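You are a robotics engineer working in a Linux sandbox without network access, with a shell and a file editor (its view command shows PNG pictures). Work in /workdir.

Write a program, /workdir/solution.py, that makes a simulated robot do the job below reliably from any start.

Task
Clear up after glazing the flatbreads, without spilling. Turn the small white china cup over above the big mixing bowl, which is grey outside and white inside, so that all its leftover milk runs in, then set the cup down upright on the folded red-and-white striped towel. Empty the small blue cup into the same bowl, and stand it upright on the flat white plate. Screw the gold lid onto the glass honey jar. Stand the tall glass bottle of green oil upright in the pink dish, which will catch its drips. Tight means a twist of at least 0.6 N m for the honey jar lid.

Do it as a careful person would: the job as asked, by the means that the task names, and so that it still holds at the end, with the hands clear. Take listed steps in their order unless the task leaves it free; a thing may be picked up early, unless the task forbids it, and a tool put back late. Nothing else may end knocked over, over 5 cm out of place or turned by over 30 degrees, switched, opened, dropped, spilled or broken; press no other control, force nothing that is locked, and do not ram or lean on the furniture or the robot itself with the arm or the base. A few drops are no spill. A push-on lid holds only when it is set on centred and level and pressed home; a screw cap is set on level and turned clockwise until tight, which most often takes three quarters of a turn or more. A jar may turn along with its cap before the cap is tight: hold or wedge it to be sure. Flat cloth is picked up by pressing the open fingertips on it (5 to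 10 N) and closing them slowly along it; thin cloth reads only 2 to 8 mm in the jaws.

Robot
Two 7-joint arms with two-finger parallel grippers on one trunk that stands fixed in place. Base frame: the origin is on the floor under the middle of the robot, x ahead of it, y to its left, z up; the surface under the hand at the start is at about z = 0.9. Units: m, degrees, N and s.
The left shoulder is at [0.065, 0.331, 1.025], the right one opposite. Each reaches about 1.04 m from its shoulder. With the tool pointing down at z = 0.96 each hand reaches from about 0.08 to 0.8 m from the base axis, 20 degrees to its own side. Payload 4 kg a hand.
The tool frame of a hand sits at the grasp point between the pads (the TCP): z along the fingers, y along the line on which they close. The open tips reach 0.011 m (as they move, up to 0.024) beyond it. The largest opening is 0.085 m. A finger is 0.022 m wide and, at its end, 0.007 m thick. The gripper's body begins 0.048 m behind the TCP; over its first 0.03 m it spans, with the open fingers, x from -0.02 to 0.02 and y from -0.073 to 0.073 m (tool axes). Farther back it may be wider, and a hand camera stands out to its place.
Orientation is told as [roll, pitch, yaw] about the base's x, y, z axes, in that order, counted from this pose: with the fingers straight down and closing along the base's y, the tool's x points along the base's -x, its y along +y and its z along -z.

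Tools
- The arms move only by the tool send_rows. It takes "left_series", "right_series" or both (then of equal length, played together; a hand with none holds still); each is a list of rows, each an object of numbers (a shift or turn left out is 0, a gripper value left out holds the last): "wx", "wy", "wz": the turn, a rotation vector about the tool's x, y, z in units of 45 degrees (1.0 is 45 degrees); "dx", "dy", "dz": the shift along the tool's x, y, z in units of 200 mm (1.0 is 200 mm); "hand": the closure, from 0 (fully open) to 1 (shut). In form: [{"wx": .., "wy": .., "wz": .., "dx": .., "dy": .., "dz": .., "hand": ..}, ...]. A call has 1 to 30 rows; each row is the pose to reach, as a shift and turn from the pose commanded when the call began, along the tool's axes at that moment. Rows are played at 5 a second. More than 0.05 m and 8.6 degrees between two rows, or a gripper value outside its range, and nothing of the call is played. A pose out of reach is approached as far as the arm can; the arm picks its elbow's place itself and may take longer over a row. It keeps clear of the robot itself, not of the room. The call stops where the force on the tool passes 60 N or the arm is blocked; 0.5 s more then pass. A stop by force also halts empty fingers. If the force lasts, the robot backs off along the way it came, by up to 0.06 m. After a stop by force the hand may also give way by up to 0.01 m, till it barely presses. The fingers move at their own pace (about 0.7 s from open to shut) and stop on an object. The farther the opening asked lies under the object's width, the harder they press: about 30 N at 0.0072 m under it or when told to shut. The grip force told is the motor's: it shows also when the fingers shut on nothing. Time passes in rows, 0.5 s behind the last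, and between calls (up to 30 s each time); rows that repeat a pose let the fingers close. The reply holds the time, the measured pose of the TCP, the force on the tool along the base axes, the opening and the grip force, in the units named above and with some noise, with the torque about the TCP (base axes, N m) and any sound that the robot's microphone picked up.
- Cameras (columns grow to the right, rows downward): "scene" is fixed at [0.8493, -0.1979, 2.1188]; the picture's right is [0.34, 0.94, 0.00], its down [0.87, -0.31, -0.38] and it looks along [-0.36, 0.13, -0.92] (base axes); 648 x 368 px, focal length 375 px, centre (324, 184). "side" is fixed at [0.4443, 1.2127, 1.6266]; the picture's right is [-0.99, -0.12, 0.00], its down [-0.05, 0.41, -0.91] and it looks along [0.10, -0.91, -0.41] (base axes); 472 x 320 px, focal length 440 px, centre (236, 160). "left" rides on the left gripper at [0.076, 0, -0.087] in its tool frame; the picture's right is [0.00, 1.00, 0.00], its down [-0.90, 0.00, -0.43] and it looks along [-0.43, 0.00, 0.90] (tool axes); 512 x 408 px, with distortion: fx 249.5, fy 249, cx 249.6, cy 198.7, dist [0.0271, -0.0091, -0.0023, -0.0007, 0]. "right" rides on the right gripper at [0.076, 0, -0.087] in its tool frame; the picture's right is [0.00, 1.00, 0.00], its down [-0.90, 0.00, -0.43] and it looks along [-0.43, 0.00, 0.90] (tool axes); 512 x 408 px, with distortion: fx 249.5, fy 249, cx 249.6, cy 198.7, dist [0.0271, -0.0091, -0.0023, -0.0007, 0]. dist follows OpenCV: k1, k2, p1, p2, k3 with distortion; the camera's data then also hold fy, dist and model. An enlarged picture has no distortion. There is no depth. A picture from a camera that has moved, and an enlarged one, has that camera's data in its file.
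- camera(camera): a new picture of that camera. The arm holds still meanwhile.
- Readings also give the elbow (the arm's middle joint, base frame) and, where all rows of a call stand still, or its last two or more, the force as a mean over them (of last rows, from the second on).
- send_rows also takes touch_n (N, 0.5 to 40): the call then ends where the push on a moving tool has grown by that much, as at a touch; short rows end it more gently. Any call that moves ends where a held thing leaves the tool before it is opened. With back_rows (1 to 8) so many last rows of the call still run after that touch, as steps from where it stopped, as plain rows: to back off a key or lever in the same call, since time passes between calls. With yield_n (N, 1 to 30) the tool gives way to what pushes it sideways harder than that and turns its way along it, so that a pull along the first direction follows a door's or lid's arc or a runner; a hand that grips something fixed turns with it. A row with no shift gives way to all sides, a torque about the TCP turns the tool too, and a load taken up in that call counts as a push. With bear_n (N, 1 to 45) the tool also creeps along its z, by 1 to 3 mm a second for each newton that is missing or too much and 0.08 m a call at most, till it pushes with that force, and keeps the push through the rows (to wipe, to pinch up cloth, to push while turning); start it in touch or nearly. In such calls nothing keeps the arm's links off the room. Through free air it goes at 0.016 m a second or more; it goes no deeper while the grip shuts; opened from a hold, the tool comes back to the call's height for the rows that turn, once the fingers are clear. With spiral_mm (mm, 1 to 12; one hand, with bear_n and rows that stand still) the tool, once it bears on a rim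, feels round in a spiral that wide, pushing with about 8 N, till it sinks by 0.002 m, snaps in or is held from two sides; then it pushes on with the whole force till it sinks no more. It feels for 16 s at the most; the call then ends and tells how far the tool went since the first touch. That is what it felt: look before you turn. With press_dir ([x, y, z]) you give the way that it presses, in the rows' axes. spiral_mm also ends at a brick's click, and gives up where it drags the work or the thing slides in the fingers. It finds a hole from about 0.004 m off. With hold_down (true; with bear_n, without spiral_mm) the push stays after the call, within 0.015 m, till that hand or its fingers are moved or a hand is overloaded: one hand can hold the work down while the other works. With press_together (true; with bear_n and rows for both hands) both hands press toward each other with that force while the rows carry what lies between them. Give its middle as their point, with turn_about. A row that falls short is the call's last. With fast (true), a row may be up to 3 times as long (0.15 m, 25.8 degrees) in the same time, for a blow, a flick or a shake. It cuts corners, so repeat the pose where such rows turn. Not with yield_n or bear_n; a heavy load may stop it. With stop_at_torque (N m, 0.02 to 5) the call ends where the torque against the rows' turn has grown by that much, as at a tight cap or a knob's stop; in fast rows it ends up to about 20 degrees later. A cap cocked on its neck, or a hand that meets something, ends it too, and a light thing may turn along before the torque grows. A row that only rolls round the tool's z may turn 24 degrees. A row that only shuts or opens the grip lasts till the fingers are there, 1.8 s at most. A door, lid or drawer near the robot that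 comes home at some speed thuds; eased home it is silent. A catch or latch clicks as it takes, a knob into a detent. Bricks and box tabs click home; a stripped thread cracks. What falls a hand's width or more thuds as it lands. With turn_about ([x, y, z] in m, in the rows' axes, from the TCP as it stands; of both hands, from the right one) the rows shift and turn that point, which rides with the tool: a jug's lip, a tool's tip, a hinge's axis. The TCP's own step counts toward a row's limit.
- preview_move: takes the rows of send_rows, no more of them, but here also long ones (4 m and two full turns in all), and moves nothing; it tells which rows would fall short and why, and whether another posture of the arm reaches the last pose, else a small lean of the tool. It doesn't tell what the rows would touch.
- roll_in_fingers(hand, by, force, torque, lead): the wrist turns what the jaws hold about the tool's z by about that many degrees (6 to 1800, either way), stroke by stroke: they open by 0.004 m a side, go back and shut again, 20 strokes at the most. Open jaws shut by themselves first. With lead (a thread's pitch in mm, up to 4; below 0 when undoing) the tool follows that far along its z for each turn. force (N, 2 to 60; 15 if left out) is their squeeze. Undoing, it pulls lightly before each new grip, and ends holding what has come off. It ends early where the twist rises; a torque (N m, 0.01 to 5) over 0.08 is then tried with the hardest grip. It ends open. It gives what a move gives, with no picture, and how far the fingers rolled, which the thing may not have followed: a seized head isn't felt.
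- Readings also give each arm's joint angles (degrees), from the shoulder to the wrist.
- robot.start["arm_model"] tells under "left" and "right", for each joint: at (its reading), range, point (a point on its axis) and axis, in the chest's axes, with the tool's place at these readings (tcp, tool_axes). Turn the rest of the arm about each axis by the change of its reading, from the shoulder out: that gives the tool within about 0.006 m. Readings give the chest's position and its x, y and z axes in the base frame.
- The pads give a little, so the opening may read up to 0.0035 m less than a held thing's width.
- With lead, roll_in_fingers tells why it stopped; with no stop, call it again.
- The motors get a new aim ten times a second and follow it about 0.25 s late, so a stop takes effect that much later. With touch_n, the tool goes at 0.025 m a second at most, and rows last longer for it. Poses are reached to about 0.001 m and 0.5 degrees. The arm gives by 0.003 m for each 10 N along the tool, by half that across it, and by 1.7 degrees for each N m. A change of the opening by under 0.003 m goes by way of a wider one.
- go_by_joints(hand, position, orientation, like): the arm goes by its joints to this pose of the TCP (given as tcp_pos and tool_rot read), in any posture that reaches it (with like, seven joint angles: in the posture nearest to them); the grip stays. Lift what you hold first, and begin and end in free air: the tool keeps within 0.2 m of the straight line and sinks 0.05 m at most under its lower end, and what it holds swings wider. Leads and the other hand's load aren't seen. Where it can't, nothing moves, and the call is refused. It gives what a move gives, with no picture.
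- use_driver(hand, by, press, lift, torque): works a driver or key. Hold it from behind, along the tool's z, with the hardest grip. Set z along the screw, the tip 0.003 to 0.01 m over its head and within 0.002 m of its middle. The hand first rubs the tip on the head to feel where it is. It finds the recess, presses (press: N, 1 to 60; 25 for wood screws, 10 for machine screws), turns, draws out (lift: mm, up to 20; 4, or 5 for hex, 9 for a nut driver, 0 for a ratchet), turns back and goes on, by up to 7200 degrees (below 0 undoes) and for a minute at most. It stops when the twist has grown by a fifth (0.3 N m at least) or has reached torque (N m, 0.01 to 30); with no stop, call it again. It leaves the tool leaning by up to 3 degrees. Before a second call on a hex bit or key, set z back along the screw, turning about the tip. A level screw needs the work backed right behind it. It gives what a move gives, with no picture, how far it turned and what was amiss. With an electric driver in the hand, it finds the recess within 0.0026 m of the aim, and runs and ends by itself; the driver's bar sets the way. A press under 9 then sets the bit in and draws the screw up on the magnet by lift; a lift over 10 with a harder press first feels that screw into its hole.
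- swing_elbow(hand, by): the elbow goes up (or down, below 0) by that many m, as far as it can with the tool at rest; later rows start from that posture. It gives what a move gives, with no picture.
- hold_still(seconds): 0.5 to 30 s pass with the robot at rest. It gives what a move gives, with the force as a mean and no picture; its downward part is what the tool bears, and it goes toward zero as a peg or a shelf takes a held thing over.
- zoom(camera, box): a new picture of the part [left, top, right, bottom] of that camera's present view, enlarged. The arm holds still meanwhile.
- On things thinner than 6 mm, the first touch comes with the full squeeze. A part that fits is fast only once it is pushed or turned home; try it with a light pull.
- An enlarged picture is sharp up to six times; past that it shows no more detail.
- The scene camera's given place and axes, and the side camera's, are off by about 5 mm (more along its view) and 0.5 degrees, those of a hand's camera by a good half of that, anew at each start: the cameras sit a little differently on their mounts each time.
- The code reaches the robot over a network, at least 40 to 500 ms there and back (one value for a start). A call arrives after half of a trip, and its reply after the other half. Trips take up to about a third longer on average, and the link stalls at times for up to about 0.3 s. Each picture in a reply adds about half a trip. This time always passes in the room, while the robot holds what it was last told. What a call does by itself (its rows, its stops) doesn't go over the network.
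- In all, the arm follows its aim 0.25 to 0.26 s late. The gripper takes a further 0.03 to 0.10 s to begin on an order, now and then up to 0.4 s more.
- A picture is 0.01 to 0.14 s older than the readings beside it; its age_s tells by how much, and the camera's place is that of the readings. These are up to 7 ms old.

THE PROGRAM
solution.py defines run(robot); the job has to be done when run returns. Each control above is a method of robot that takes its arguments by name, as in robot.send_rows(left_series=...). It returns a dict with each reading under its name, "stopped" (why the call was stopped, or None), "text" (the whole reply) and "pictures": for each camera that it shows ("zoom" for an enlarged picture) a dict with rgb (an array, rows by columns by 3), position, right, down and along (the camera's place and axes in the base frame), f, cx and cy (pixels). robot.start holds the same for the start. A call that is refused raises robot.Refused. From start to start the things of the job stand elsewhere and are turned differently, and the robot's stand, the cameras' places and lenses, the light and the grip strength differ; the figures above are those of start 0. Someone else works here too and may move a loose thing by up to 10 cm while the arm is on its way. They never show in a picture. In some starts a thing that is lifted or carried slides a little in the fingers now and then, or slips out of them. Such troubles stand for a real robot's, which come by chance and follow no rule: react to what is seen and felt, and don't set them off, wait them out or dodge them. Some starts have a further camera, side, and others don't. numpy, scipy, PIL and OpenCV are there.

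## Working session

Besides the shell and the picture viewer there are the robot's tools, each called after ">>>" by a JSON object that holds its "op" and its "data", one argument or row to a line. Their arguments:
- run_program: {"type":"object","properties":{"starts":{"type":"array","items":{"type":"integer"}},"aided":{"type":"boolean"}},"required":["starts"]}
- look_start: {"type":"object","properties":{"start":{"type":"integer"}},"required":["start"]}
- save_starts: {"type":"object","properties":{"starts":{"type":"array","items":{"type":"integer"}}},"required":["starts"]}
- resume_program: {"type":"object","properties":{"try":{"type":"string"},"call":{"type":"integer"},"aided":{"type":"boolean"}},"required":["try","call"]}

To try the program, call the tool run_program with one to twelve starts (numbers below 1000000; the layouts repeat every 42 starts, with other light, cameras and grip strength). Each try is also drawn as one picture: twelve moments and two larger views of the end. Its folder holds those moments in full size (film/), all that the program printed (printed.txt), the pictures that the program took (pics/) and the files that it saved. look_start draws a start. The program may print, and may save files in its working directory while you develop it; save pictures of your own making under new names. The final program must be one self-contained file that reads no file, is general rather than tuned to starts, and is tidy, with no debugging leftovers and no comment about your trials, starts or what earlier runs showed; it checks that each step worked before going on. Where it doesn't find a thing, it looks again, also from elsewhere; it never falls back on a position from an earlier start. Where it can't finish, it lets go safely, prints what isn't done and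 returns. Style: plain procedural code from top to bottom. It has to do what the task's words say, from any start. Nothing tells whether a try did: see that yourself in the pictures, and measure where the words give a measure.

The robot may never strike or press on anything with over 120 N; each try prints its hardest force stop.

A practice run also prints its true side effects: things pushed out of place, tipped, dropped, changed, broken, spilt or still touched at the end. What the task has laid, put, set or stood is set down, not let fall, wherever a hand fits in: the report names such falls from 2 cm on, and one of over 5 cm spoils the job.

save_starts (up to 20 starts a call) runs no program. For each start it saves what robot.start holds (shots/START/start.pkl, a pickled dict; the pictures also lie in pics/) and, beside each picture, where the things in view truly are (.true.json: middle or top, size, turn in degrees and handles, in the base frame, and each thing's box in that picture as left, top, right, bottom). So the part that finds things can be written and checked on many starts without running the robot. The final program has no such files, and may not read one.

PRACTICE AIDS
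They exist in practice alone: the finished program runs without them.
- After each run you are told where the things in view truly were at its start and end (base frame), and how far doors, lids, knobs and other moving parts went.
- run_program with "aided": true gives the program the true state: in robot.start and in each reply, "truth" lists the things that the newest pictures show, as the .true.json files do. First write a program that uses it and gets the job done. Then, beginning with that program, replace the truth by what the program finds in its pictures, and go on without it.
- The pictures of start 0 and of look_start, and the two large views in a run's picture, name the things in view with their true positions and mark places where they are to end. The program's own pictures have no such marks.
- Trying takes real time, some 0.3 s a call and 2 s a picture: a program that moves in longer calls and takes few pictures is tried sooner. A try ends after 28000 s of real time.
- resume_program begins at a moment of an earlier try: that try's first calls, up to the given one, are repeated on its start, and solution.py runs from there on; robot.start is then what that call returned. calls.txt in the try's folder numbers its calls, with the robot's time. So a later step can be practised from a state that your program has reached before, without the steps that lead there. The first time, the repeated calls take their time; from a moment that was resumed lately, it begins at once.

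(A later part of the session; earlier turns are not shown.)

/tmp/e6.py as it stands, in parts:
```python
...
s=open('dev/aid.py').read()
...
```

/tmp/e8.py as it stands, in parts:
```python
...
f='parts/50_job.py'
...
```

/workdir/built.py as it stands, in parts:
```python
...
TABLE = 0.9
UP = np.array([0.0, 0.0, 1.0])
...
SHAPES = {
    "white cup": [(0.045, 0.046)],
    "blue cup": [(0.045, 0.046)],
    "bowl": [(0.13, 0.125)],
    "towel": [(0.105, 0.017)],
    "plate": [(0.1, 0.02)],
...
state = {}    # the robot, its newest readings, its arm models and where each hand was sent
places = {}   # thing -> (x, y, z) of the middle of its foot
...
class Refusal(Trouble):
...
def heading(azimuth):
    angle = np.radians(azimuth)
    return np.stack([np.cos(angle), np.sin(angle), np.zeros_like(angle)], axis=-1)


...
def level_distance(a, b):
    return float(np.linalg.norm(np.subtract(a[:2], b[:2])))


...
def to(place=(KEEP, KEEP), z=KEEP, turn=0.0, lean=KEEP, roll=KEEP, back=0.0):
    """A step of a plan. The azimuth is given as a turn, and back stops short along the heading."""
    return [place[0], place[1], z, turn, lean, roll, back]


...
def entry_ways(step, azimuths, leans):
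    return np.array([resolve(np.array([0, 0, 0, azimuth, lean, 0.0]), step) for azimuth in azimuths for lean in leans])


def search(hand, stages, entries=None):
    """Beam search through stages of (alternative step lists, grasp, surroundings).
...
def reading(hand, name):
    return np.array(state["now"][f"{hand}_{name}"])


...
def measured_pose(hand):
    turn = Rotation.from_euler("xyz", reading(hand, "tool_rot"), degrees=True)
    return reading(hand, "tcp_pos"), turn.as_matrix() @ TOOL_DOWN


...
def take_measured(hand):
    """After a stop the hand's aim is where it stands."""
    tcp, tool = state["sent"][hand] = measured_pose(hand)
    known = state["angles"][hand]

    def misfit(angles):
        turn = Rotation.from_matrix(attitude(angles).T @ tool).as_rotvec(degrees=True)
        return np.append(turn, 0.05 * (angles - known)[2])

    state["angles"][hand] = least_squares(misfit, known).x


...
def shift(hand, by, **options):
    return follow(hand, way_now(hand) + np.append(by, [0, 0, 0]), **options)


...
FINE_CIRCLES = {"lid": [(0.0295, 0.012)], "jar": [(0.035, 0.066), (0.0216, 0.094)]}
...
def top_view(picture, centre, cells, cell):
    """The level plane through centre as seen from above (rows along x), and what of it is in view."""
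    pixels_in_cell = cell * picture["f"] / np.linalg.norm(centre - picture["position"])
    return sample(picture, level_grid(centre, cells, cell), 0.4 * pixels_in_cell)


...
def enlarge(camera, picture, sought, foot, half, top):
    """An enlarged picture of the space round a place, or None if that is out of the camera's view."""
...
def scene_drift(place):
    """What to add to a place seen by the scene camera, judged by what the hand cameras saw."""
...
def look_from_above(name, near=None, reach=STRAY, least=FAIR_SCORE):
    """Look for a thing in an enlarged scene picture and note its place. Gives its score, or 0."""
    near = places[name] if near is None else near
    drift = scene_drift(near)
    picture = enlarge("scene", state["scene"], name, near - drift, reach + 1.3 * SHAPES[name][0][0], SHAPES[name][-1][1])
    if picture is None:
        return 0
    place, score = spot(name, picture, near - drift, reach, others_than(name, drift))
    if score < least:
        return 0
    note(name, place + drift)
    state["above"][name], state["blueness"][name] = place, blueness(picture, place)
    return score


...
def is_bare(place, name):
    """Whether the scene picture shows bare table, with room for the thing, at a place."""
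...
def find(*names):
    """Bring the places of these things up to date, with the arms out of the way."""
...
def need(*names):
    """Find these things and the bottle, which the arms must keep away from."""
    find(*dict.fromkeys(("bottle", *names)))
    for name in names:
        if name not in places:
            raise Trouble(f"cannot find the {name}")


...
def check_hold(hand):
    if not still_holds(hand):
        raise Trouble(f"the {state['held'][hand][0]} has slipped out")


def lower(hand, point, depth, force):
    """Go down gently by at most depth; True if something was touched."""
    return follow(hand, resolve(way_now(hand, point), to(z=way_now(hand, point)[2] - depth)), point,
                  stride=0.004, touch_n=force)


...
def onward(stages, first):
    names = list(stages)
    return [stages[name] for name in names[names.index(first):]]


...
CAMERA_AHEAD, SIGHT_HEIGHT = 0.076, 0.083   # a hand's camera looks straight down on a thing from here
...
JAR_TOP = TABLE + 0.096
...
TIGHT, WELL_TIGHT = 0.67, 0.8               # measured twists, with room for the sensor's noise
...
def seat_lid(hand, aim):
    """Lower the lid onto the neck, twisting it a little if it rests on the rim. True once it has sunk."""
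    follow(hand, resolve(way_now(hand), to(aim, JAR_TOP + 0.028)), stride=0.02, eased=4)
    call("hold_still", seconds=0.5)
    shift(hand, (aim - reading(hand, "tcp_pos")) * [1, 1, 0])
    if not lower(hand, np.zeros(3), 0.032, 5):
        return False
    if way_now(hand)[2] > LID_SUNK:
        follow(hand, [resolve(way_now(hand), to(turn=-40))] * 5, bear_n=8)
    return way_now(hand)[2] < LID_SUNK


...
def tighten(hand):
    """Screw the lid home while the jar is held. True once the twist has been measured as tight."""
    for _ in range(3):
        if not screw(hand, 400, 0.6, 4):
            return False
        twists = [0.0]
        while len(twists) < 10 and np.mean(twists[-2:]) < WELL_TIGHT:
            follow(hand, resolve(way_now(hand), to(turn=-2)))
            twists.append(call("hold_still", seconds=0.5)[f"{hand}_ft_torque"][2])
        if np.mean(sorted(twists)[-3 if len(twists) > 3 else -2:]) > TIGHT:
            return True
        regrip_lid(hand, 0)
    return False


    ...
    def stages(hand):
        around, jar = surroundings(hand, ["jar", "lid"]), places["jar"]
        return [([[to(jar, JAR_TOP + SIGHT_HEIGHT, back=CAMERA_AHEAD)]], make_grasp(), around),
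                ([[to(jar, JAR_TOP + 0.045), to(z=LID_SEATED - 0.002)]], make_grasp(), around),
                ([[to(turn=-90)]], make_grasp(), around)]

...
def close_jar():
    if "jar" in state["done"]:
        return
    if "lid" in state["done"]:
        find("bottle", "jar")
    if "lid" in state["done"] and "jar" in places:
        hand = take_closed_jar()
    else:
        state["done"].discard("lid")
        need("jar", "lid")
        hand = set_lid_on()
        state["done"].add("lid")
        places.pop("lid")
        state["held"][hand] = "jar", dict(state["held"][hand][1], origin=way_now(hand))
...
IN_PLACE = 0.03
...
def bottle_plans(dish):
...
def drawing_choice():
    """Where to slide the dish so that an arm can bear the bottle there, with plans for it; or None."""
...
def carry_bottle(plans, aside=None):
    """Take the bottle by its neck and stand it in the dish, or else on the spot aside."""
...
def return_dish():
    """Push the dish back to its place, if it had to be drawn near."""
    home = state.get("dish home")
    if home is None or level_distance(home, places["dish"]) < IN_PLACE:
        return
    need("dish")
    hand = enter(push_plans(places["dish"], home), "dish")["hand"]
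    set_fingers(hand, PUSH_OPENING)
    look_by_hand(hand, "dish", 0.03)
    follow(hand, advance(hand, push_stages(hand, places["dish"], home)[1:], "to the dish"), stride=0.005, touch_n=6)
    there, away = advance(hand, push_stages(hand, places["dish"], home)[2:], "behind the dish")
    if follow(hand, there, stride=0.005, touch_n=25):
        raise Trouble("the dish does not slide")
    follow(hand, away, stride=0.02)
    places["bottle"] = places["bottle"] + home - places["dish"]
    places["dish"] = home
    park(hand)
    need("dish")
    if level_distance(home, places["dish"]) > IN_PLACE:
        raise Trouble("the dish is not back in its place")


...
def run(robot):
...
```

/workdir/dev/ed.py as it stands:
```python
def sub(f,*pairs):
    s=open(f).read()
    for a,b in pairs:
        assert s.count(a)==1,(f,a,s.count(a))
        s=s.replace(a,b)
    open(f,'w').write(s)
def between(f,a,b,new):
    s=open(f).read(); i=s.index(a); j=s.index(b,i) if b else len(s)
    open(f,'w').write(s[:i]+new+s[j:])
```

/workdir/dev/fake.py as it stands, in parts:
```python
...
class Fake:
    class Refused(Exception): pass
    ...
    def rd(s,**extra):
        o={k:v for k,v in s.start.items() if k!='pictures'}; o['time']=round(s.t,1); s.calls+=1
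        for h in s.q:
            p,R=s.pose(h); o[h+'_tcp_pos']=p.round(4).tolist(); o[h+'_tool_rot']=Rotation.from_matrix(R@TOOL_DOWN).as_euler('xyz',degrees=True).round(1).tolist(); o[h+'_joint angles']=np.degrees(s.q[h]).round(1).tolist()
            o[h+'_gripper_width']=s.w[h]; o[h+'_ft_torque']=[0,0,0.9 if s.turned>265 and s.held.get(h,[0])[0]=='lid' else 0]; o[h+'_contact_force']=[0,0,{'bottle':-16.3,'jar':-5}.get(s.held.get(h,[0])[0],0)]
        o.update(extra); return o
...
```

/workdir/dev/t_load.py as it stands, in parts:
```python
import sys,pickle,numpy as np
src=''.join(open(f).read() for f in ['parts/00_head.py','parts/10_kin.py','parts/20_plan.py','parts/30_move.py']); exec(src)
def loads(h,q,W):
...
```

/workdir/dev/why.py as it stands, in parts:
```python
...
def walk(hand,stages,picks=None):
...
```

```bash
cd /workdir; awk 'length>120{print FILENAME":"FNR": "length": "$0}' parts/*.py; python3 - <<'EOF'
import ast,re,collections
src=open('/workdir/built.py').read(); t=ast.parse(src)
loads=collections.Counter(n.id for n in ast.walk(t) if isinstance(n,ast.Name) and isinstance(n.ctx,ast.Load))
for n in t.body:
    names=[n.name] if isinstance(n,(ast.FunctionDef,ast.ClassDef)) else [x.id for x in ast.walk(n) if isinstance(x,ast.Name) and isinstance(x.ctx,ast.Store)]
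    for k in names:
        if not loads[k]: print('unused global',k)
    if isinstance(n,ast.FunctionDef):
        st={x.id for x in ast.walk(n) if isinstance(x,ast.Name) and isinstance(x.ctx,ast.Store)}|{a.arg for f in ast.walk(n) if isinstance(f,ast.FunctionDef) for a in f.args.args}
        ld={x.id for x in ast.walk(n) if isinstance(x,ast.Name) and isinstance(x.ctx,ast.Load)}
        for k in st-ld-{'_'}: print('unused local',n.name,k)
EOF
grep -n "#" built.py | grep -v "# ------" | cut -c1-170
```

```text
parts/40_vision.py:54: 125:     rays = picture["along"] + ((x - picture["cx"]) * picture["right"] + (y - picture["cy"]) * picture["down"]) / picture["f"]
parts/40_vision.py:202: 122:     views = [(top_view(picture, near + height * UP, cells, cell), radius / cell) for radius, height in FINE_CIRCLES[name]]
parts/45_find.py:74: 121:     picture = enlarge("scene", state["scene"], name, near - drift, reach + 1.3 * SHAPES[name][0][0], SHAPES[name][-1][1])
parts/50_job.py:110: 126:                 plans += [dict(plan, cost=plan["cost"] + 3 * lean) for plan in search(hand, onward(stages, "pinch"), entries)]
parts/50_job.py:226: 130:         "sight jar": ([[to(jar, JAR_TOP + SIGHT_HEIGHT, turn, back=CAMERA_AHEAD)] for turn in range(-60, 181, 20)], full, around),
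parts/50_job.py:467: 132:     load = [[*(-drop * up), radius] for drop, radius in ((0.08, 0.036), (0.15, 0.047), (0.22, 0.047), (0.29, 0.047), (0.32, 0.045))]
parts/50_job.py:489: 129:                 plans += search(hand, onward(stages, "take"), entry_ways(stages["sight"][0][0][0], range(-120, 121, 10), [lean]))
parts/50_job.py:617: 127:     for spot in [bottle + distance * heading(away + turn) for distance in (0.14, 0.2, 0.26) for turn in (0, -35, 35, -70, 70)]:
unused local take_measured tcp
unused global run
21:# Outline of each thing as stacked upright cylinders: (radius, height).
33:# Things that may stand one on the other.
35:SEAT = {"towel": 0.017, "plate": 0.006, "dish": 0.005}   # height at which things stand on these
37:state = {}    # the robot, its newest readings, its arm models and where each hand was sent
38:places = {}   # thing -> (x, y, z) of the middle of its foot
136:# Balls that cover the hand (tool axes: x, y, z, radius) and the arm (share of the link, radius).
146:PARKED = np.radians([-65, -15, 0, 72, 0, 105, 0])   # folded, high and turned outward, out of the scene camera's way
580:# For each thing: circular edges (radius, height) and a coloured band (tint, inner and outer radius,
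581:# height, share of the band that shows the tint).
592:FINE_SCALES = np.arange(0.87, 1.09, 0.008)   # so close, a small error in the camera's place changes the size
594:# The bottle is known by its dark parts: cap, oil, and the stem of stopper and pourer. Their outlines
595:# pass through points on level circles: (height, radius, width of the edge, angles from the far side).
723:    slant = np.clip(2.5 * np.hypot(x, y) / np.abs(z) - 0.5, 0, 1)   # from straight above the cap hides the stem
744:    if name == "lid":   # the end of a wooden pin looks much like it, above all at the picture's edge
771:    favoured = scores + 0.1 * (away < 0.025)   # in doubt, a thing is where it was
791:STRAY = 0.13   # how far from its last place a thing is looked for
1049:CUP_LEANS = (40, 47, 55)   # a steep pinch holds more of the wall, a flat one reaches farther
1051:CUP_SLIDE = 0.0025         # the pinch narrows by this much when half of the wall has slid out of it
1187:CAMERA_AHEAD, SIGHT_HEIGHT = 0.076, 0.083   # a hand's camera looks straight down on a thing from here
1190:LID_SEATED = JAR_TOP + 0.0135               # height of the TCP when the lid has sunk onto the thread
1191:LID_SUNK = LID_SEATED + 0.0025              # any higher, and the lid rests on the rim
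1193:TIGHT, WELL_TIGHT = 0.67, 0.8               # measured twists, with room for the sensor's noise
1249:    # Two sights from different sides tell the lid's true middle and the camera's own error.
1454:LOADED_REACH = 0.835   # the arm cannot bear the full bottle much farther from its shoulder
1718:    # A second round finds whether everything still holds, and mends what does not.
```

```bash
cd /workdir; python3 - <<'EOF'
exec(open('/workdir/dev/ed.py').read())
sub('parts/30_move.py',('''    tcp, tool = state["sent"][hand] = measured_pose(hand)
    known = state["angles"][hand]
''','''    state["sent"][hand] = measured_pose(hand)
    tool, known = state["sent"][hand][1], state["angles"][hand]
'''))
sub('parts/40_vision.py',
('''    rays = picture["along"] + ((x - picture["cx"]) * picture["right"] + (y - picture["cy"]) * picture["down"]) / picture["f"]
''','''    across = (x - picture["cx"]) * picture["right"] + (y - picture["cy"]) * picture["down"]
    rays = picture["along"] + across / picture["f"]
'''),
('''    views = [(top_view(picture, near + height * UP, cells, cell), radius / cell) for radius, height in FINE_CIRCLES[name]]
''','''    views = [(top_view(picture, near + height * UP, cells, cell), radius / cell)
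             for radius, height in FINE_CIRCLES[name]]
'''))
sub('parts/45_find.py',
('''    drift = scene_drift(near)
    picture = enlarge("scene", state["scene"], name, near - drift, reach + 1.3 * SHAPES[name][0][0], SHAPES[name][-1][1])
''','''    drift, radius, height = scene_drift(near), SHAPES[name][0][0], SHAPES[name][-1][1]
    picture = enlarge("scene", state["scene"], name, near - drift, reach + 1.3 * radius, height)
'''))
sub('parts/50_job.py',
('''                plans += [dict(plan, cost=plan["cost"] + 3 * lean) for plan in search(hand, onward(stages, "pinch"), entries)]
''','''                found = search(hand, onward(stages, "pinch"), entries)
                plans += [dict(plan, cost=plan["cost"] + 3 * lean) for plan in found]
'''),
('''        "sight jar": ([[to(jar, JAR_TOP + SIGHT_HEIGHT, turn, back=CAMERA_AHEAD)] for turn in range(-60, 181, 20)], full, around),
''','''        "sight jar": ([[to(jar, JAR_TOP + SIGHT_HEIGHT, turn, back=CAMERA_AHEAD)] for turn in range(-60, 181, 20)],
                      full, around),
'''),
('''    load = [[*(-drop * up), radius] for drop, radius in ((0.08, 0.036), (0.15, 0.047), (0.22, 0.047), (0.29, 0.047), (0.32, 0.045))]
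''','''    load = [[*(-drop * up), radius]
            for drop, radius in ((0.08, 0.036), (0.15, 0.047), (0.22, 0.047), (0.29, 0.047), (0.32, 0.045))]
'''),
('''                plans += search(hand, onward(stages, "take"), entry_ways(stages["sight"][0][0][0], range(-120, 121, 10), [lean]))
''','''                entries = entry_ways(stages["sight"][0][0][0], range(-120, 121, 10), [lean])
                plans += search(hand, onward(stages, "take"), entries)
'''),
('''    for spot in [bottle + distance * heading(away + turn) for distance in (0.14, 0.2, 0.26) for turn in (0, -35, 35, -70, 70)]:
        plans = bottle_plans(spot) if is_bare(spot, "bottle") else []
        places["bottle"] = spot
        helps = plans and drawing_choice()
        places["bottle"] = bottle
        if helps:
            return carry_bottle(plans, spot)
''','''    for distance in (0.14, 0.2, 0.26):
        for aside in bottle + distance * heading(away + np.array([0, -35, 35, -70, 70])):
            plans = bottle_plans(aside) if is_bare(aside, "bottle") else []
            places["bottle"] = aside
            helps = plans and drawing_choice()
            places["bottle"] = bottle
            if helps:
                return carry_bottle(plans, aside)
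'''),
('''    if home is None or level_distance(home, places["dish"]) < IN_PLACE:
        return
    need("dish")
    hand =''','''    if home is None:
        return
    need("dish", "bottle")
    if level_distance(home, places["dish"]) < IN_PLACE:
        return
    hand ='''),
('''        if np.mean(sorted(twists)[-3 if len(twists) > 3 else -2:]) > TIGHT:
            return True
''','''        twist = np.mean(sorted(twists)[-3 if len(twists) > 3 else -2:])
        if twist > TIGHT:
            print(f"The lid took a twist of {twist:.2f} N m.")
            return True
'''))
EOF
./build.sh; awk 'length>120' built.py
cat > dev/fuzz.py <<'EOF'
# random mishaps on the kinematic stand-in: only Trouble may be raised
import sys,traceback
src=open('/workdir/dev/fake.py').read().split("if __name__")[0]
exec(src)
class Rough(Fake):
    def send_rows(s,**k):
        u=G.random()
        if u<0.012 and s.held:
            h=list(s.held)[0]; n=s.held[h][0]
            if n!='jar' and not (n=='lid' and s.on):
                s.held.pop(h); s.w[h]=0.0; s.W[n]=np.append(s.W[n][:2],TABLE); LOG.append('slip-'+n)
        elif u<0.03:
            n=list(s.W)[G.integers(len(s.W))]
            if n not in [v[0] for v in s.held.values()] and not(s.on and n in('lid','jar')):
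                p=s.W[n]+G.uniform(0.03,0.1)*heading(G.uniform(0,360))
                if p[0]>0.25 and all(level_distance(p,q)>SHAPES[n][0][0]+SHAPES[m][0][0] for m,q in s.W.items() if m!=n): s.W[n]=p; LOG.append('move-'+n)
        elif u<0.045:
            LOG.append('stop'); return s.rd(stopped='force')
        return super().send_rows(**k)
    def go_by_joints(s,**k):
        if G.random()<0.08: raise s.Refused('no')
        return super().go_by_joints(**k)
_spot=spot
def spot(name,picture,near,reach,taken=()):
    p,sc=_spot(name,picture,near,reach,taken)
    if G.random()<0.04 or (name==BLIND[0] and BLIND[1]<R.calls<BLIND[2]): sc=0
    return p,sc
for n in sys.argv[2].split(','):
    G=np.random.default_rng(int(n)+int(sys.argv[3])); LOG=[]; R=Rough(int(n)); a=G.integers(0,120); BLIND=(list(SHAPES)[G.integers(9)],a,a+G.choice([0,20,10000]))
    print('start',n,BLIND); t=time.process_time()
    try: run(R)
    except Exception: print('CRASH',traceback.format_exc())
    print('   cpu %.0f calls %d held %s'%(time.process_time()-t,R.calls,list(R.held)),*[l for l in LOG if ':' not in l],flush=True)
EOF
export OMP_NUM_THREADS=1 OPENBLAS_NUM_THREADS=1; (timeout 560 python3 dev/fuzz.py built.py $(seq -s, 0 2 41) 100 > /tmp/z0.txt 2>&1 & timeout 560 python3 dev/fuzz.py built.py $(seq -s, 1 2 41) 100 > /tmp/z1.txt 2>&1; wait); cat /tmp/z0.txt /tmp/z1.txt | grep -v "^Trying\|The lid took" | cut -c1-170
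```

```text
start 0 ('lid', np.int64(92), np.int64(92))
!!short left [3.04095565e-10] [[ 86.  -8.  73.  63.   9. 119. 171.]]
!!short right [6.02807588e-13] [[ 94.  -9.  57.  64.   8. 121. 147.]]
All done.
   cpu 22 calls 127 held [] move-dish stop
start 2 ('blue cup', np.int64(53), np.int64(73))
All done.
   cpu 25 calls 130 held [] stop slip-bottle
start 4 ('lid', np.int64(84), np.int64(104))
All done.
   cpu 18 calls 107 held [] stop
start 6 ('bottle', np.int64(65), np.int64(85))
All done.
   cpu 17 calls 101 held [] move-bowl
start 8 ('lid', np.int64(0), np.int64(10000))
Not done: screw the lid onto the honey jar; have the dish in its place.
   cpu 65 calls 275 held [] stop move-dish move-lid slip-bottle stop slip-bottle move-dish move-lid
start 10 ('bottle', np.int64(71), np.int64(91))
All done.
   cpu 18 calls 108 held []
start 12 ('blue cup', np.int64(23), np.int64(10023))
Not done: empty the blue cup into the bowl and stand it on the plate.
   cpu 46 calls 210 held []
start 14 ('jar', np.int64(19), np.int64(10019))
Not done: screw the lid onto the honey jar.
   cpu 49 calls 190 held [] move-towel move-jar
start 16 ('blue cup', np.int64(28), np.int64(48))
Not done: empty the white cup into the bowl and stand it on the towel; empty the blue cup into the bowl and stand it on the plate; screw the lid onto the honey jar; have 
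   cpu 74 calls 253 held [] slip-white cup move-plate move-plate slip-lid move-dish move-dish stop move-bottle move-bottle stop move-blue cup stop
start 18 ('bottle', np.int64(46), np.int64(66))
All done.
   cpu 24 calls 122 held [] slip-white cup
start 20 ('lid', np.int64(38), np.int64(38))
Not done: empty the blue cup into the bowl and stand it on the plate.
   cpu 22 calls 126 held [] move-bowl slip-blue cup move-plate stop
start 22 ('lid', np.int64(103), np.int64(103))
All done.
   cpu 18 calls 104 held []
start 24 ('lid', np.int64(105), np.int64(10105))
All done.
   cpu 22 calls 129 held [] stop stop
start 26 ('white cup', np.int64(36), np.int64(36))
!!short right [6.15385765e-16] [[ 30.   8.  -2.  51.   0. 121. 148.]]
Not done: empty the blue cup into the bowl and stand it on the plate.
   cpu 31 calls 149 held [] slip-blue cup slip-blue cup move-dish
start 28 ('dish', np.int64(85), np.int64(10085))
!!short right [3.51723827e-10] [[ 84.  -7.  73.  63.   8. 119. 172.]]
Not done: empty the white cup into the bowl and stand it on the towel; empty the blue cup into the bowl and stand it on the plate; screw the lid onto the honey jar; stand
   cpu 61 calls 253 held [] slip-white cup slip-blue cup move-bottle stop stop stop
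start 30 ('plate', np.int64(87), np.int64(107))
All done.
   cpu 22 calls 143 held [] stop slip-blue cup move-bowl
start 1 ('bottle', np.int64(37), np.int64(10037))
Not done: stand the oil bottle in the dish.
   cpu 66 calls 260 held [] stop
start 3 ('bowl', np.int64(66), np.int64(66))
All done.
   cpu 17 calls 105 held [] move-plate move-dish
start 5 ('dish', np.int64(33), np.int64(10033))
Not done: stand the oil bottle in the dish.
   cpu 62 calls 260 held [] stop move-plate move-bottle slip-lid stop
start 7 ('dish', np.int64(12), np.int64(10012))
Not done: stand the oil bottle in the dish.
   cpu 51 calls 206 held [] move-bottle
start 9 ('plate', np.int64(66), np.int64(66))
All done.
   cpu 19 calls 118 held [] move-lid move-bottle move-lid
start 11 ('blue cup', np.int64(56), np.int64(10056))
Not done: empty the blue cup into the bowl and stand it on the plate.
   cpu 56 calls 241 held [] stop stop stop
start 13 ('white cup', np.int64(34), np.int64(10034))
Not done: empty the white cup into the bowl and stand it on the towel; screw the lid onto the honey jar.
   cpu 39 calls 201 held [] slip-blue cup stop
start 15 ('jar', np.int64(75), np.int64(75))
All done.
   cpu 20 calls 128 held [] stop
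start 17 ('lid', np.int64(15), np.int64(15))
All done.
   cpu 36 calls 143 held [] move-towel move-dish
start 19 ('bottle', np.int64(51), np.int64(71))
All done.
   cpu 18 calls 127 held []
start 21 ('dish', np.int64(32), np.int64(52))
Not done: screw the lid onto the honey jar.
   cpu 26 calls 119 held [] stop move-plate move-plate stop stop slip-bottle
start 23 ('jar', np.int64(1), np.int64(21))
Not done: empty the white cup into the bowl and stand it on the towel.
   cpu 30 calls 155 held [] slip-white cup stop
start 25 ('lid', np.int64(54), np.int64(54))
All done.
   cpu 16 calls 107 held [] move-bottle slip-blue cup
start 27 ('white cup', np.int64(60), np.int64(80))
Not done: empty the blue cup into the bowl and stand it on the plate.
   cpu 27 calls 135 held [] slip-blue cup
start 29 ('towel', np.int64(66), np.int64(66))
All done.
   cpu 20 calls 131 held [] stop move-bowl
start 31 ('dish', np.int64(55), np.int64(55))
Not done: empty the blue cup into the bowl and stand it on the plate.
   cpu 23 calls 127 held [] slip-blue cup move-dish stop
```

```bash
cd /workdir; cat /tmp/z0.txt /tmp/z1.txt | awk '/^start/{p=($2==16||$2==28||$2==21||$2==13||$2==8||$2==20||$2==27)} p' | sed -E 's/Trying to (empty the [a-z]+ cup|[a-z]+ the [a-z]+)[^:]*:/\1:/' | uniq -c | cut -c1-150 | awk '/start/{n=0} n++<14'
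```

```text
      1 start 8 ('lid', np.int64(0), np.int64(10000))
      1 empty the white cup: the right hand fell short (force).
      5 screw the lid: cannot find the lid.
      1 stand the oil: the left hand fell short (force).
      1 stand the oil: the bottle has slipped out.
      5 have the dish: no clear way to the dish.
      5 screw the lid: cannot find the lid.
      5 have the dish: no clear way to the dish.
      1 Not done: screw the lid onto the honey jar; have the dish in its place.
      1    cpu 65 calls 275 held [] stop move-dish move-lid slip-bottle stop slip-bottle move-dish move-lid
      1 start 16 ('blue cup', np.int64(28), np.int64(48))
      1 empty the white cup: the white cup has slipped out.
      4 empty the white cup: no clear way to the white cup.
      1 empty the blue cup: cannot find the blue cup.
      1 empty the blue cup: the right hand has no clear way with the blue cup (near target).
      3 empty the blue cup: no clear way to the blue cup.
      1 screw the lid: the lid has slipped out.
      4 screw the lid: no clear way to the lid.
      1 stand the oil: the left hand has no clear way with the bottle (carry).
      1 stand the oil: the fingers missed the bottle (opening 0.000 m).
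      1 Trying to let go: the left hand fell short (force).
      5 have the dish: no clear way to the dish.
      5 empty the white cup: no clear way to the white cup.
      5 empty the blue cup: no clear way to the blue cup.
      1 start 20 ('lid', np.int64(38), np.int64(38))
      1 empty the blue cup: the blue cup has slipped out.
      4 empty the blue cup: no clear way to the blue cup.
      1 The lid took a twist of 0.90 N m.
      1 screw the lid: the left hand fell short (force).
      5 empty the blue cup: no clear way to the blue cup.
      1 Not done: empty the blue cup into the bowl and stand it on the plate.
      1    cpu 22 calls 126 held [] move-bowl slip-blue cup move-plate stop
      1 start 28 ('dish', np.int64(85), np.int64(10085))
      1 Trying to look over the table: go_by_joints was refused: no.
      1 !!short right [3.51723827e-10] [[ 84.  -7.  73.  63.   8. 119. 172.]]
      1 Trying to let go: the right hand fell short (limit).
      1 empty the white cup: the white cup has slipped out.
      4 empty the white cup: no clear way to the white cup.
      1 empty the blue cup: the blue cup has slipped out.
      4 empty the blue cup: no clear way to the blue cup.
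      1 screw the lid: the right hand fell short (force).
      4 screw the lid: no clear way to the lid.
      5 stand the oil: cannot find the dish.
      5 empty the white cup: no clear way to the white cup.
      5 empty the blue cup: no clear way to the blue cup.
      5 screw the lid: no clear way to the lid.
      1 start 13 ('white cup', np.int64(34), np.int64(10034))
      1 empty the blue cup: the blue cup has slipped out.
      1 screw the lid: the right hand fell short (force).
      4 screw the lid: no clear way to the lid.
      5 empty the white cup: cannot find the white cup.
      5 screw the lid: no clear way to the lid.
      1 Not done: empty the white cup into the bowl and stand it on the towel; screw the lid onto the honey jar.
      1    cpu 39 calls 201 held [] slip-blue cup stop
      1 start 21 ('dish', np.int64(32), np.int64(52))
      1 empty the white cup: the left hand fell short (force).
      1 screw the lid: the lid does not show clearly.
      1 screw the lid: the right hand fell short (force).
      3 screw the lid: no clear way to the lid.
      1 stand the oil: the bottle has slipped out.
      5 screw the lid: no clear way to the lid.
      1 Not done: screw the lid onto the honey jar.
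      1    cpu 26 calls 119 held [] stop move-plate move-plate stop stop slip-bottle
      1 start 27 ('white cup', np.int64(60), np.int64(80))
      1 empty the blue cup: the blue cup has slipped out.
      4 empty the blue cup: no clear way to the blue cup.
      1 The lid took a twist of 0.90 N m.
      5 empty the blue cup: no clear way to the blue cup.
      1 Not done: empty the blue cup into the bowl and stand it on the plate.
      1    cpu 27 calls 135 held [] slip-blue cup
```

```bash
cd /workdir; sed 's/^for n in sys.argv\[2\]/_pd=put_down\ndef put_down(h):\n    print("PUTDOWN",state["held"][h][0],way_now(h).round(3),state["held"][h][1]["origin"].round(3)); _pd(h); print("  ->",way_now(h).round(3),{k:R.W[k].round(3).tolist() for k in ("lid","jar")})\n_at=attempt\ndef attempt(w,step,*t):\n    def st(*t):\n        try: step(*t)\n        except Trouble as e:\n            if "force" in str(e): print([f.name for f in traceback.extract_tb(e.__traceback__)])\n            raise\n    return _at(w,st,*t)\nfor n in sys.argv[2]/' dev/fuzz.py > /tmp/fz.py; export OMP_NUM_THREADS=1; (python3 /tmp/fz.py built.py 13,21 100 > /tmp/a.txt & python3 /tmp/fz.py built.py 28 100 > /tmp/b.txt; wait); cat /tmp/a.txt /tmp/b.txt | grep -v "no clear way\|cannot find" | cut -c1-200
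```

```text
start 13 ('white cup', np.int64(34), np.int64(10034))
Trying to empty the blue cup into the bowl and stand it on the plate: the blue cup has slipped out.
PUTDOWN blue cup [ 8.52e-01 -1.10e-02  9.94e-01 -6.00e+00  4.00e+01  0.00e+00] [  0.532   0.417   0.946 -15.     40.      0.   ]
  -> [ 8.52e-01 -1.10e-02  9.94e-01 -6.00e+00  4.00e+01  0.00e+00] {'lid': [0.24, -0.2, 0.9], 'jar': [0.309, -0.381, 0.9]}
['st', 'close_jar', 'set_lid_on', 'seat_lid', 'shift', 'follow']
Trying to screw the lid onto the honey jar: the right hand fell short (force).
PUTDOWN lid [  0.309  -0.381   1.024 200.      0.      0.   ] [ 2.40e-01 -2.00e-01  9.21e-01  2.60e+02  0.00e+00  0.00e+00]
  -> [  0.309  -0.381   1.01  200.      0.      0.   ] {'lid': [0.309, -0.381, 0.989], 'jar': [0.309, -0.381, 0.903]}
Not done: empty the white cup into the bowl and stand it on the towel; screw the lid onto the honey jar.
   cpu 40 calls 201 held [] slip-blue cup stop
start 21 ('dish', np.int64(32), np.int64(52))
['st', 'clear_cup', 'carry_cup', 'follow']
Trying to empty the white cup into the bowl and stand it on the towel: the left hand fell short (force).
Trying to screw the lid onto the honey jar: the lid does not show clearly.
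['st', 'close_jar', 'set_lid_on', 'seat_lid', 'lower', 'follow']
Trying to screw the lid onto the honey jar: the right hand fell short (force).
PUTDOWN lid [   0.319   -0.421    1.024 -140.       0.       0.   ] [   0.235   -0.25     0.921 -100.       0.       0.   ]
  -> [   0.319   -0.421    1.01  -140.       0.       0.   ] {'lid': [0.319, -0.421, 0.988], 'jar': [0.319, -0.421, 0.903]}
Trying to stand the oil bottle in the dish: the bottle has slipped out.
PUTDOWN bottle [  0.793   0.25    1.31  -25.     70.      0.   ] [  0.615   0.358   1.238 -10.     70.      0.   ]
  -> [  0.793   0.25    1.31  -25.     70.      0.   ] {'lid': [0.319, -0.421, 0.988], 'jar': [0.319, -0.421, 0.903]}
Not done: screw the lid onto the honey jar.
   cpu 24 calls 119 held [] stop move-plate move-plate stop stop slip-bottle
start 28 ('dish', np.int64(85), np.int64(10085))
Trying to look over the table: go_by_joints was refused: no.
!!short right [3.51723827e-10] [[ 84.  -7.  73.  63.   8. 119. 172.]]
Trying to let go: the right hand fell short (limit).
Trying to empty the white cup into the bowl and stand it on the towel: the white cup has slipped out.
PUTDOWN white cup [  0.563  -0.165   1.107 -69.     40.      0.   ] [   0.3      0.261    0.946 -105.      40.       0.   ]
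  -> [  0.563  -0.165   1.107 -69.     40.      0.   ] {'lid': [0.241, -0.15, 0.9], 'jar': [0.45, -0.366, 0.9]}
Trying to empty the blue cup into the bowl and stand it on the plate: the blue cup has slipped out.
PUTDOWN blue cup [ 6.36000e-01 -1.44000e-01  1.16800e+00 -7.59440e+01  9.80150e+01
 -1.67997e+02] [  0.52    0.275   0.946 -45.     40.      0.   ]
  -> [ 6.36000e-01 -1.44000e-01  1.16800e+00 -7.59440e+01  9.80150e+01
 -1.67997e+02] {'lid': [0.241, -0.15, 0.9], 'jar': [0.45, -0.366, 0.9]}
['st', 'close_jar', 'set_lid_on', 'follow']
Trying to screw the lid onto the honey jar: the right hand fell short (force).
PUTDOWN lid [ 0.377 -0.386  1.079 15.     0.     0.   ] [ 0.241 -0.15   0.921 35.     0.     0.   ]
  -> [ 0.241 -0.15   0.921 33.     0.     0.   ] {'lid': [0.241, -0.15, 0.9], 'jar': [0.241, -0.15, 0.814]}
Not done: empty the white cup into the bowl and stand it on the towel; empty the blue cup into the bowl and stand it on the plate; screw the lid onto the honey jar; stand the oil bottle in the dish.
   cpu 63 calls 253 held [] slip-white cup slip-blue cup move-bottle stop stop stop
```

```bash
cd /workdir; python3 - <<'EOF'
exec(open('/workdir/dev/ed.py').read())
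sub('parts/50_job.py',
('''    shift(hand, (aim - reading(hand, "tcp_pos")) * [1, 1, 0])
    if not lower(hand, np.zeros(3), 0.032, 5):''','''    shift(hand, (aim - reading(hand, "tcp_pos")) * [1, 1, 0])
    check_hold(hand)
    if not lower(hand, np.zeros(3), 0.032, 5):'''),
('''    if "lid" in state["done"]:
        find("bottle", "jar")
''','''    if "lid" in places and "jar" in places and level_distance(places["lid"], places["jar"]) < 0.02:
        state["done"].add("lid")
        places.pop("lid")
    if "lid" in state["done"]:
        find("bottle", "jar")
'''))
EOF
./build.sh plain; export OMP_NUM_THREADS=1; (python3 /tmp/fz.py built.py 13 100 > /tmp/a.txt & python3 /tmp/fz.py built.py 21 100 > /tmp/b.txt; wait); cat /tmp/a.txt /tmp/b.txt | grep -v "cannot find" | cut -c1-150; rm -rf parts_v4; cp -r parts parts_v4; dev/all.sh 8,17,27,40
```

```text
start 13 ('white cup', np.int64(34), np.int64(10034))
Trying to empty the blue cup into the bowl and stand it on the plate: the blue cup has slipped out.
PUTDOWN blue cup [ 8.52e-01 -1.10e-02  9.94e-01 -6.00e+00  4.00e+01  0.00e+00] [  0.532   0.417   0.946 -15.     40.      0.   ]
  -> [ 8.52e-01 -1.10e-02  9.94e-01 -6.00e+00  4.00e+01  0.00e+00] {'lid': [0.24, -0.2, 0.9], 'jar': [0.309, -0.381, 0.9]}
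['st', 'close_jar', 'set_lid_on', 'seat_lid', 'shift', 'follow']
Trying to screw the lid onto the honey jar: the right hand fell short (force).
PUTDOWN lid [  0.309  -0.381   1.024 200.      0.      0.   ] [ 2.40e-01 -2.00e-01  9.21e-01  2.60e+02  0.00e+00  0.00e+00]
  -> [  0.309  -0.381   1.01  200.      0.      0.   ] {'lid': [0.309, -0.381, 0.989], 'jar': [0.309, -0.381, 0.903]}
The lid took a twist of 0.90 N m.
['st', 'stand_bottle', 'draw_dish', 'shift', 'follow']
Trying to stand the oil bottle in the dish: the left hand fell short (force).
Not done: empty the white cup into the bowl and stand it on the towel.
   cpu 37 calls 209 held [] slip-blue cup stop stop
start 21 ('dish', np.int64(32), np.int64(52))
['st', 'clear_cup', 'carry_cup', 'follow']
Trying to empty the white cup into the bowl and stand it on the towel: the left hand fell short (force).
Trying to screw the lid onto the honey jar: the lid does not show clearly.
['st', 'close_jar', 'set_lid_on', 'seat_lid', 'lower', 'follow']
Trying to screw the lid onto the honey jar: the right hand fell short (force).
PUTDOWN lid [   0.319   -0.421    1.024 -140.       0.       0.   ] [   0.235   -0.25     0.921 -100.       0.       0.   ]
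  -> [   0.319   -0.421    1.01  -140.       0.       0.   ] {'lid': [0.319, -0.421, 0.988], 'jar': [0.319, -0.421, 0.903]}
The lid took a twist of 0.90 N m.
All done.
   cpu 23 calls 129 held [] stop move-plate move-plate stop stop
start 8 The lid took a twist of 0.90 N m.
OK   cpu 19 sim 346 (joints 119) calls 133 pics 86 white:r239/40 blue :r237/40 lid:r55 jar:l24 bottl:l23 dish:l27 bottl:l39~1 dish:l18
start 27 The lid took a twist of 0.90 N m.
OK   cpu 20 sim 324 (joints 108) calls 122 pics 81 white:r232/40 blue :r234/40 lid:r58 jar:l43 dish:r42 bottl:r37 dish:l36
start 17 The lid took a twist of 0.90 N m.
OK   cpu 21 sim 324 (joints 109) calls 124 pics 81 white:r242/40 blue :r227/40 lid:r58 jar:l41 dish:l57 bottl:l39 dish:l23
start 40 The lid took a twist of 0.90 N m.
OK   cpu 20 sim 333 (joints 108) calls 133 pics 86 white:r237/40 blue :r231/40 lid:r57 jar:l25 bottl:l23 dish:l22 bottl:l36 dish:l18
```

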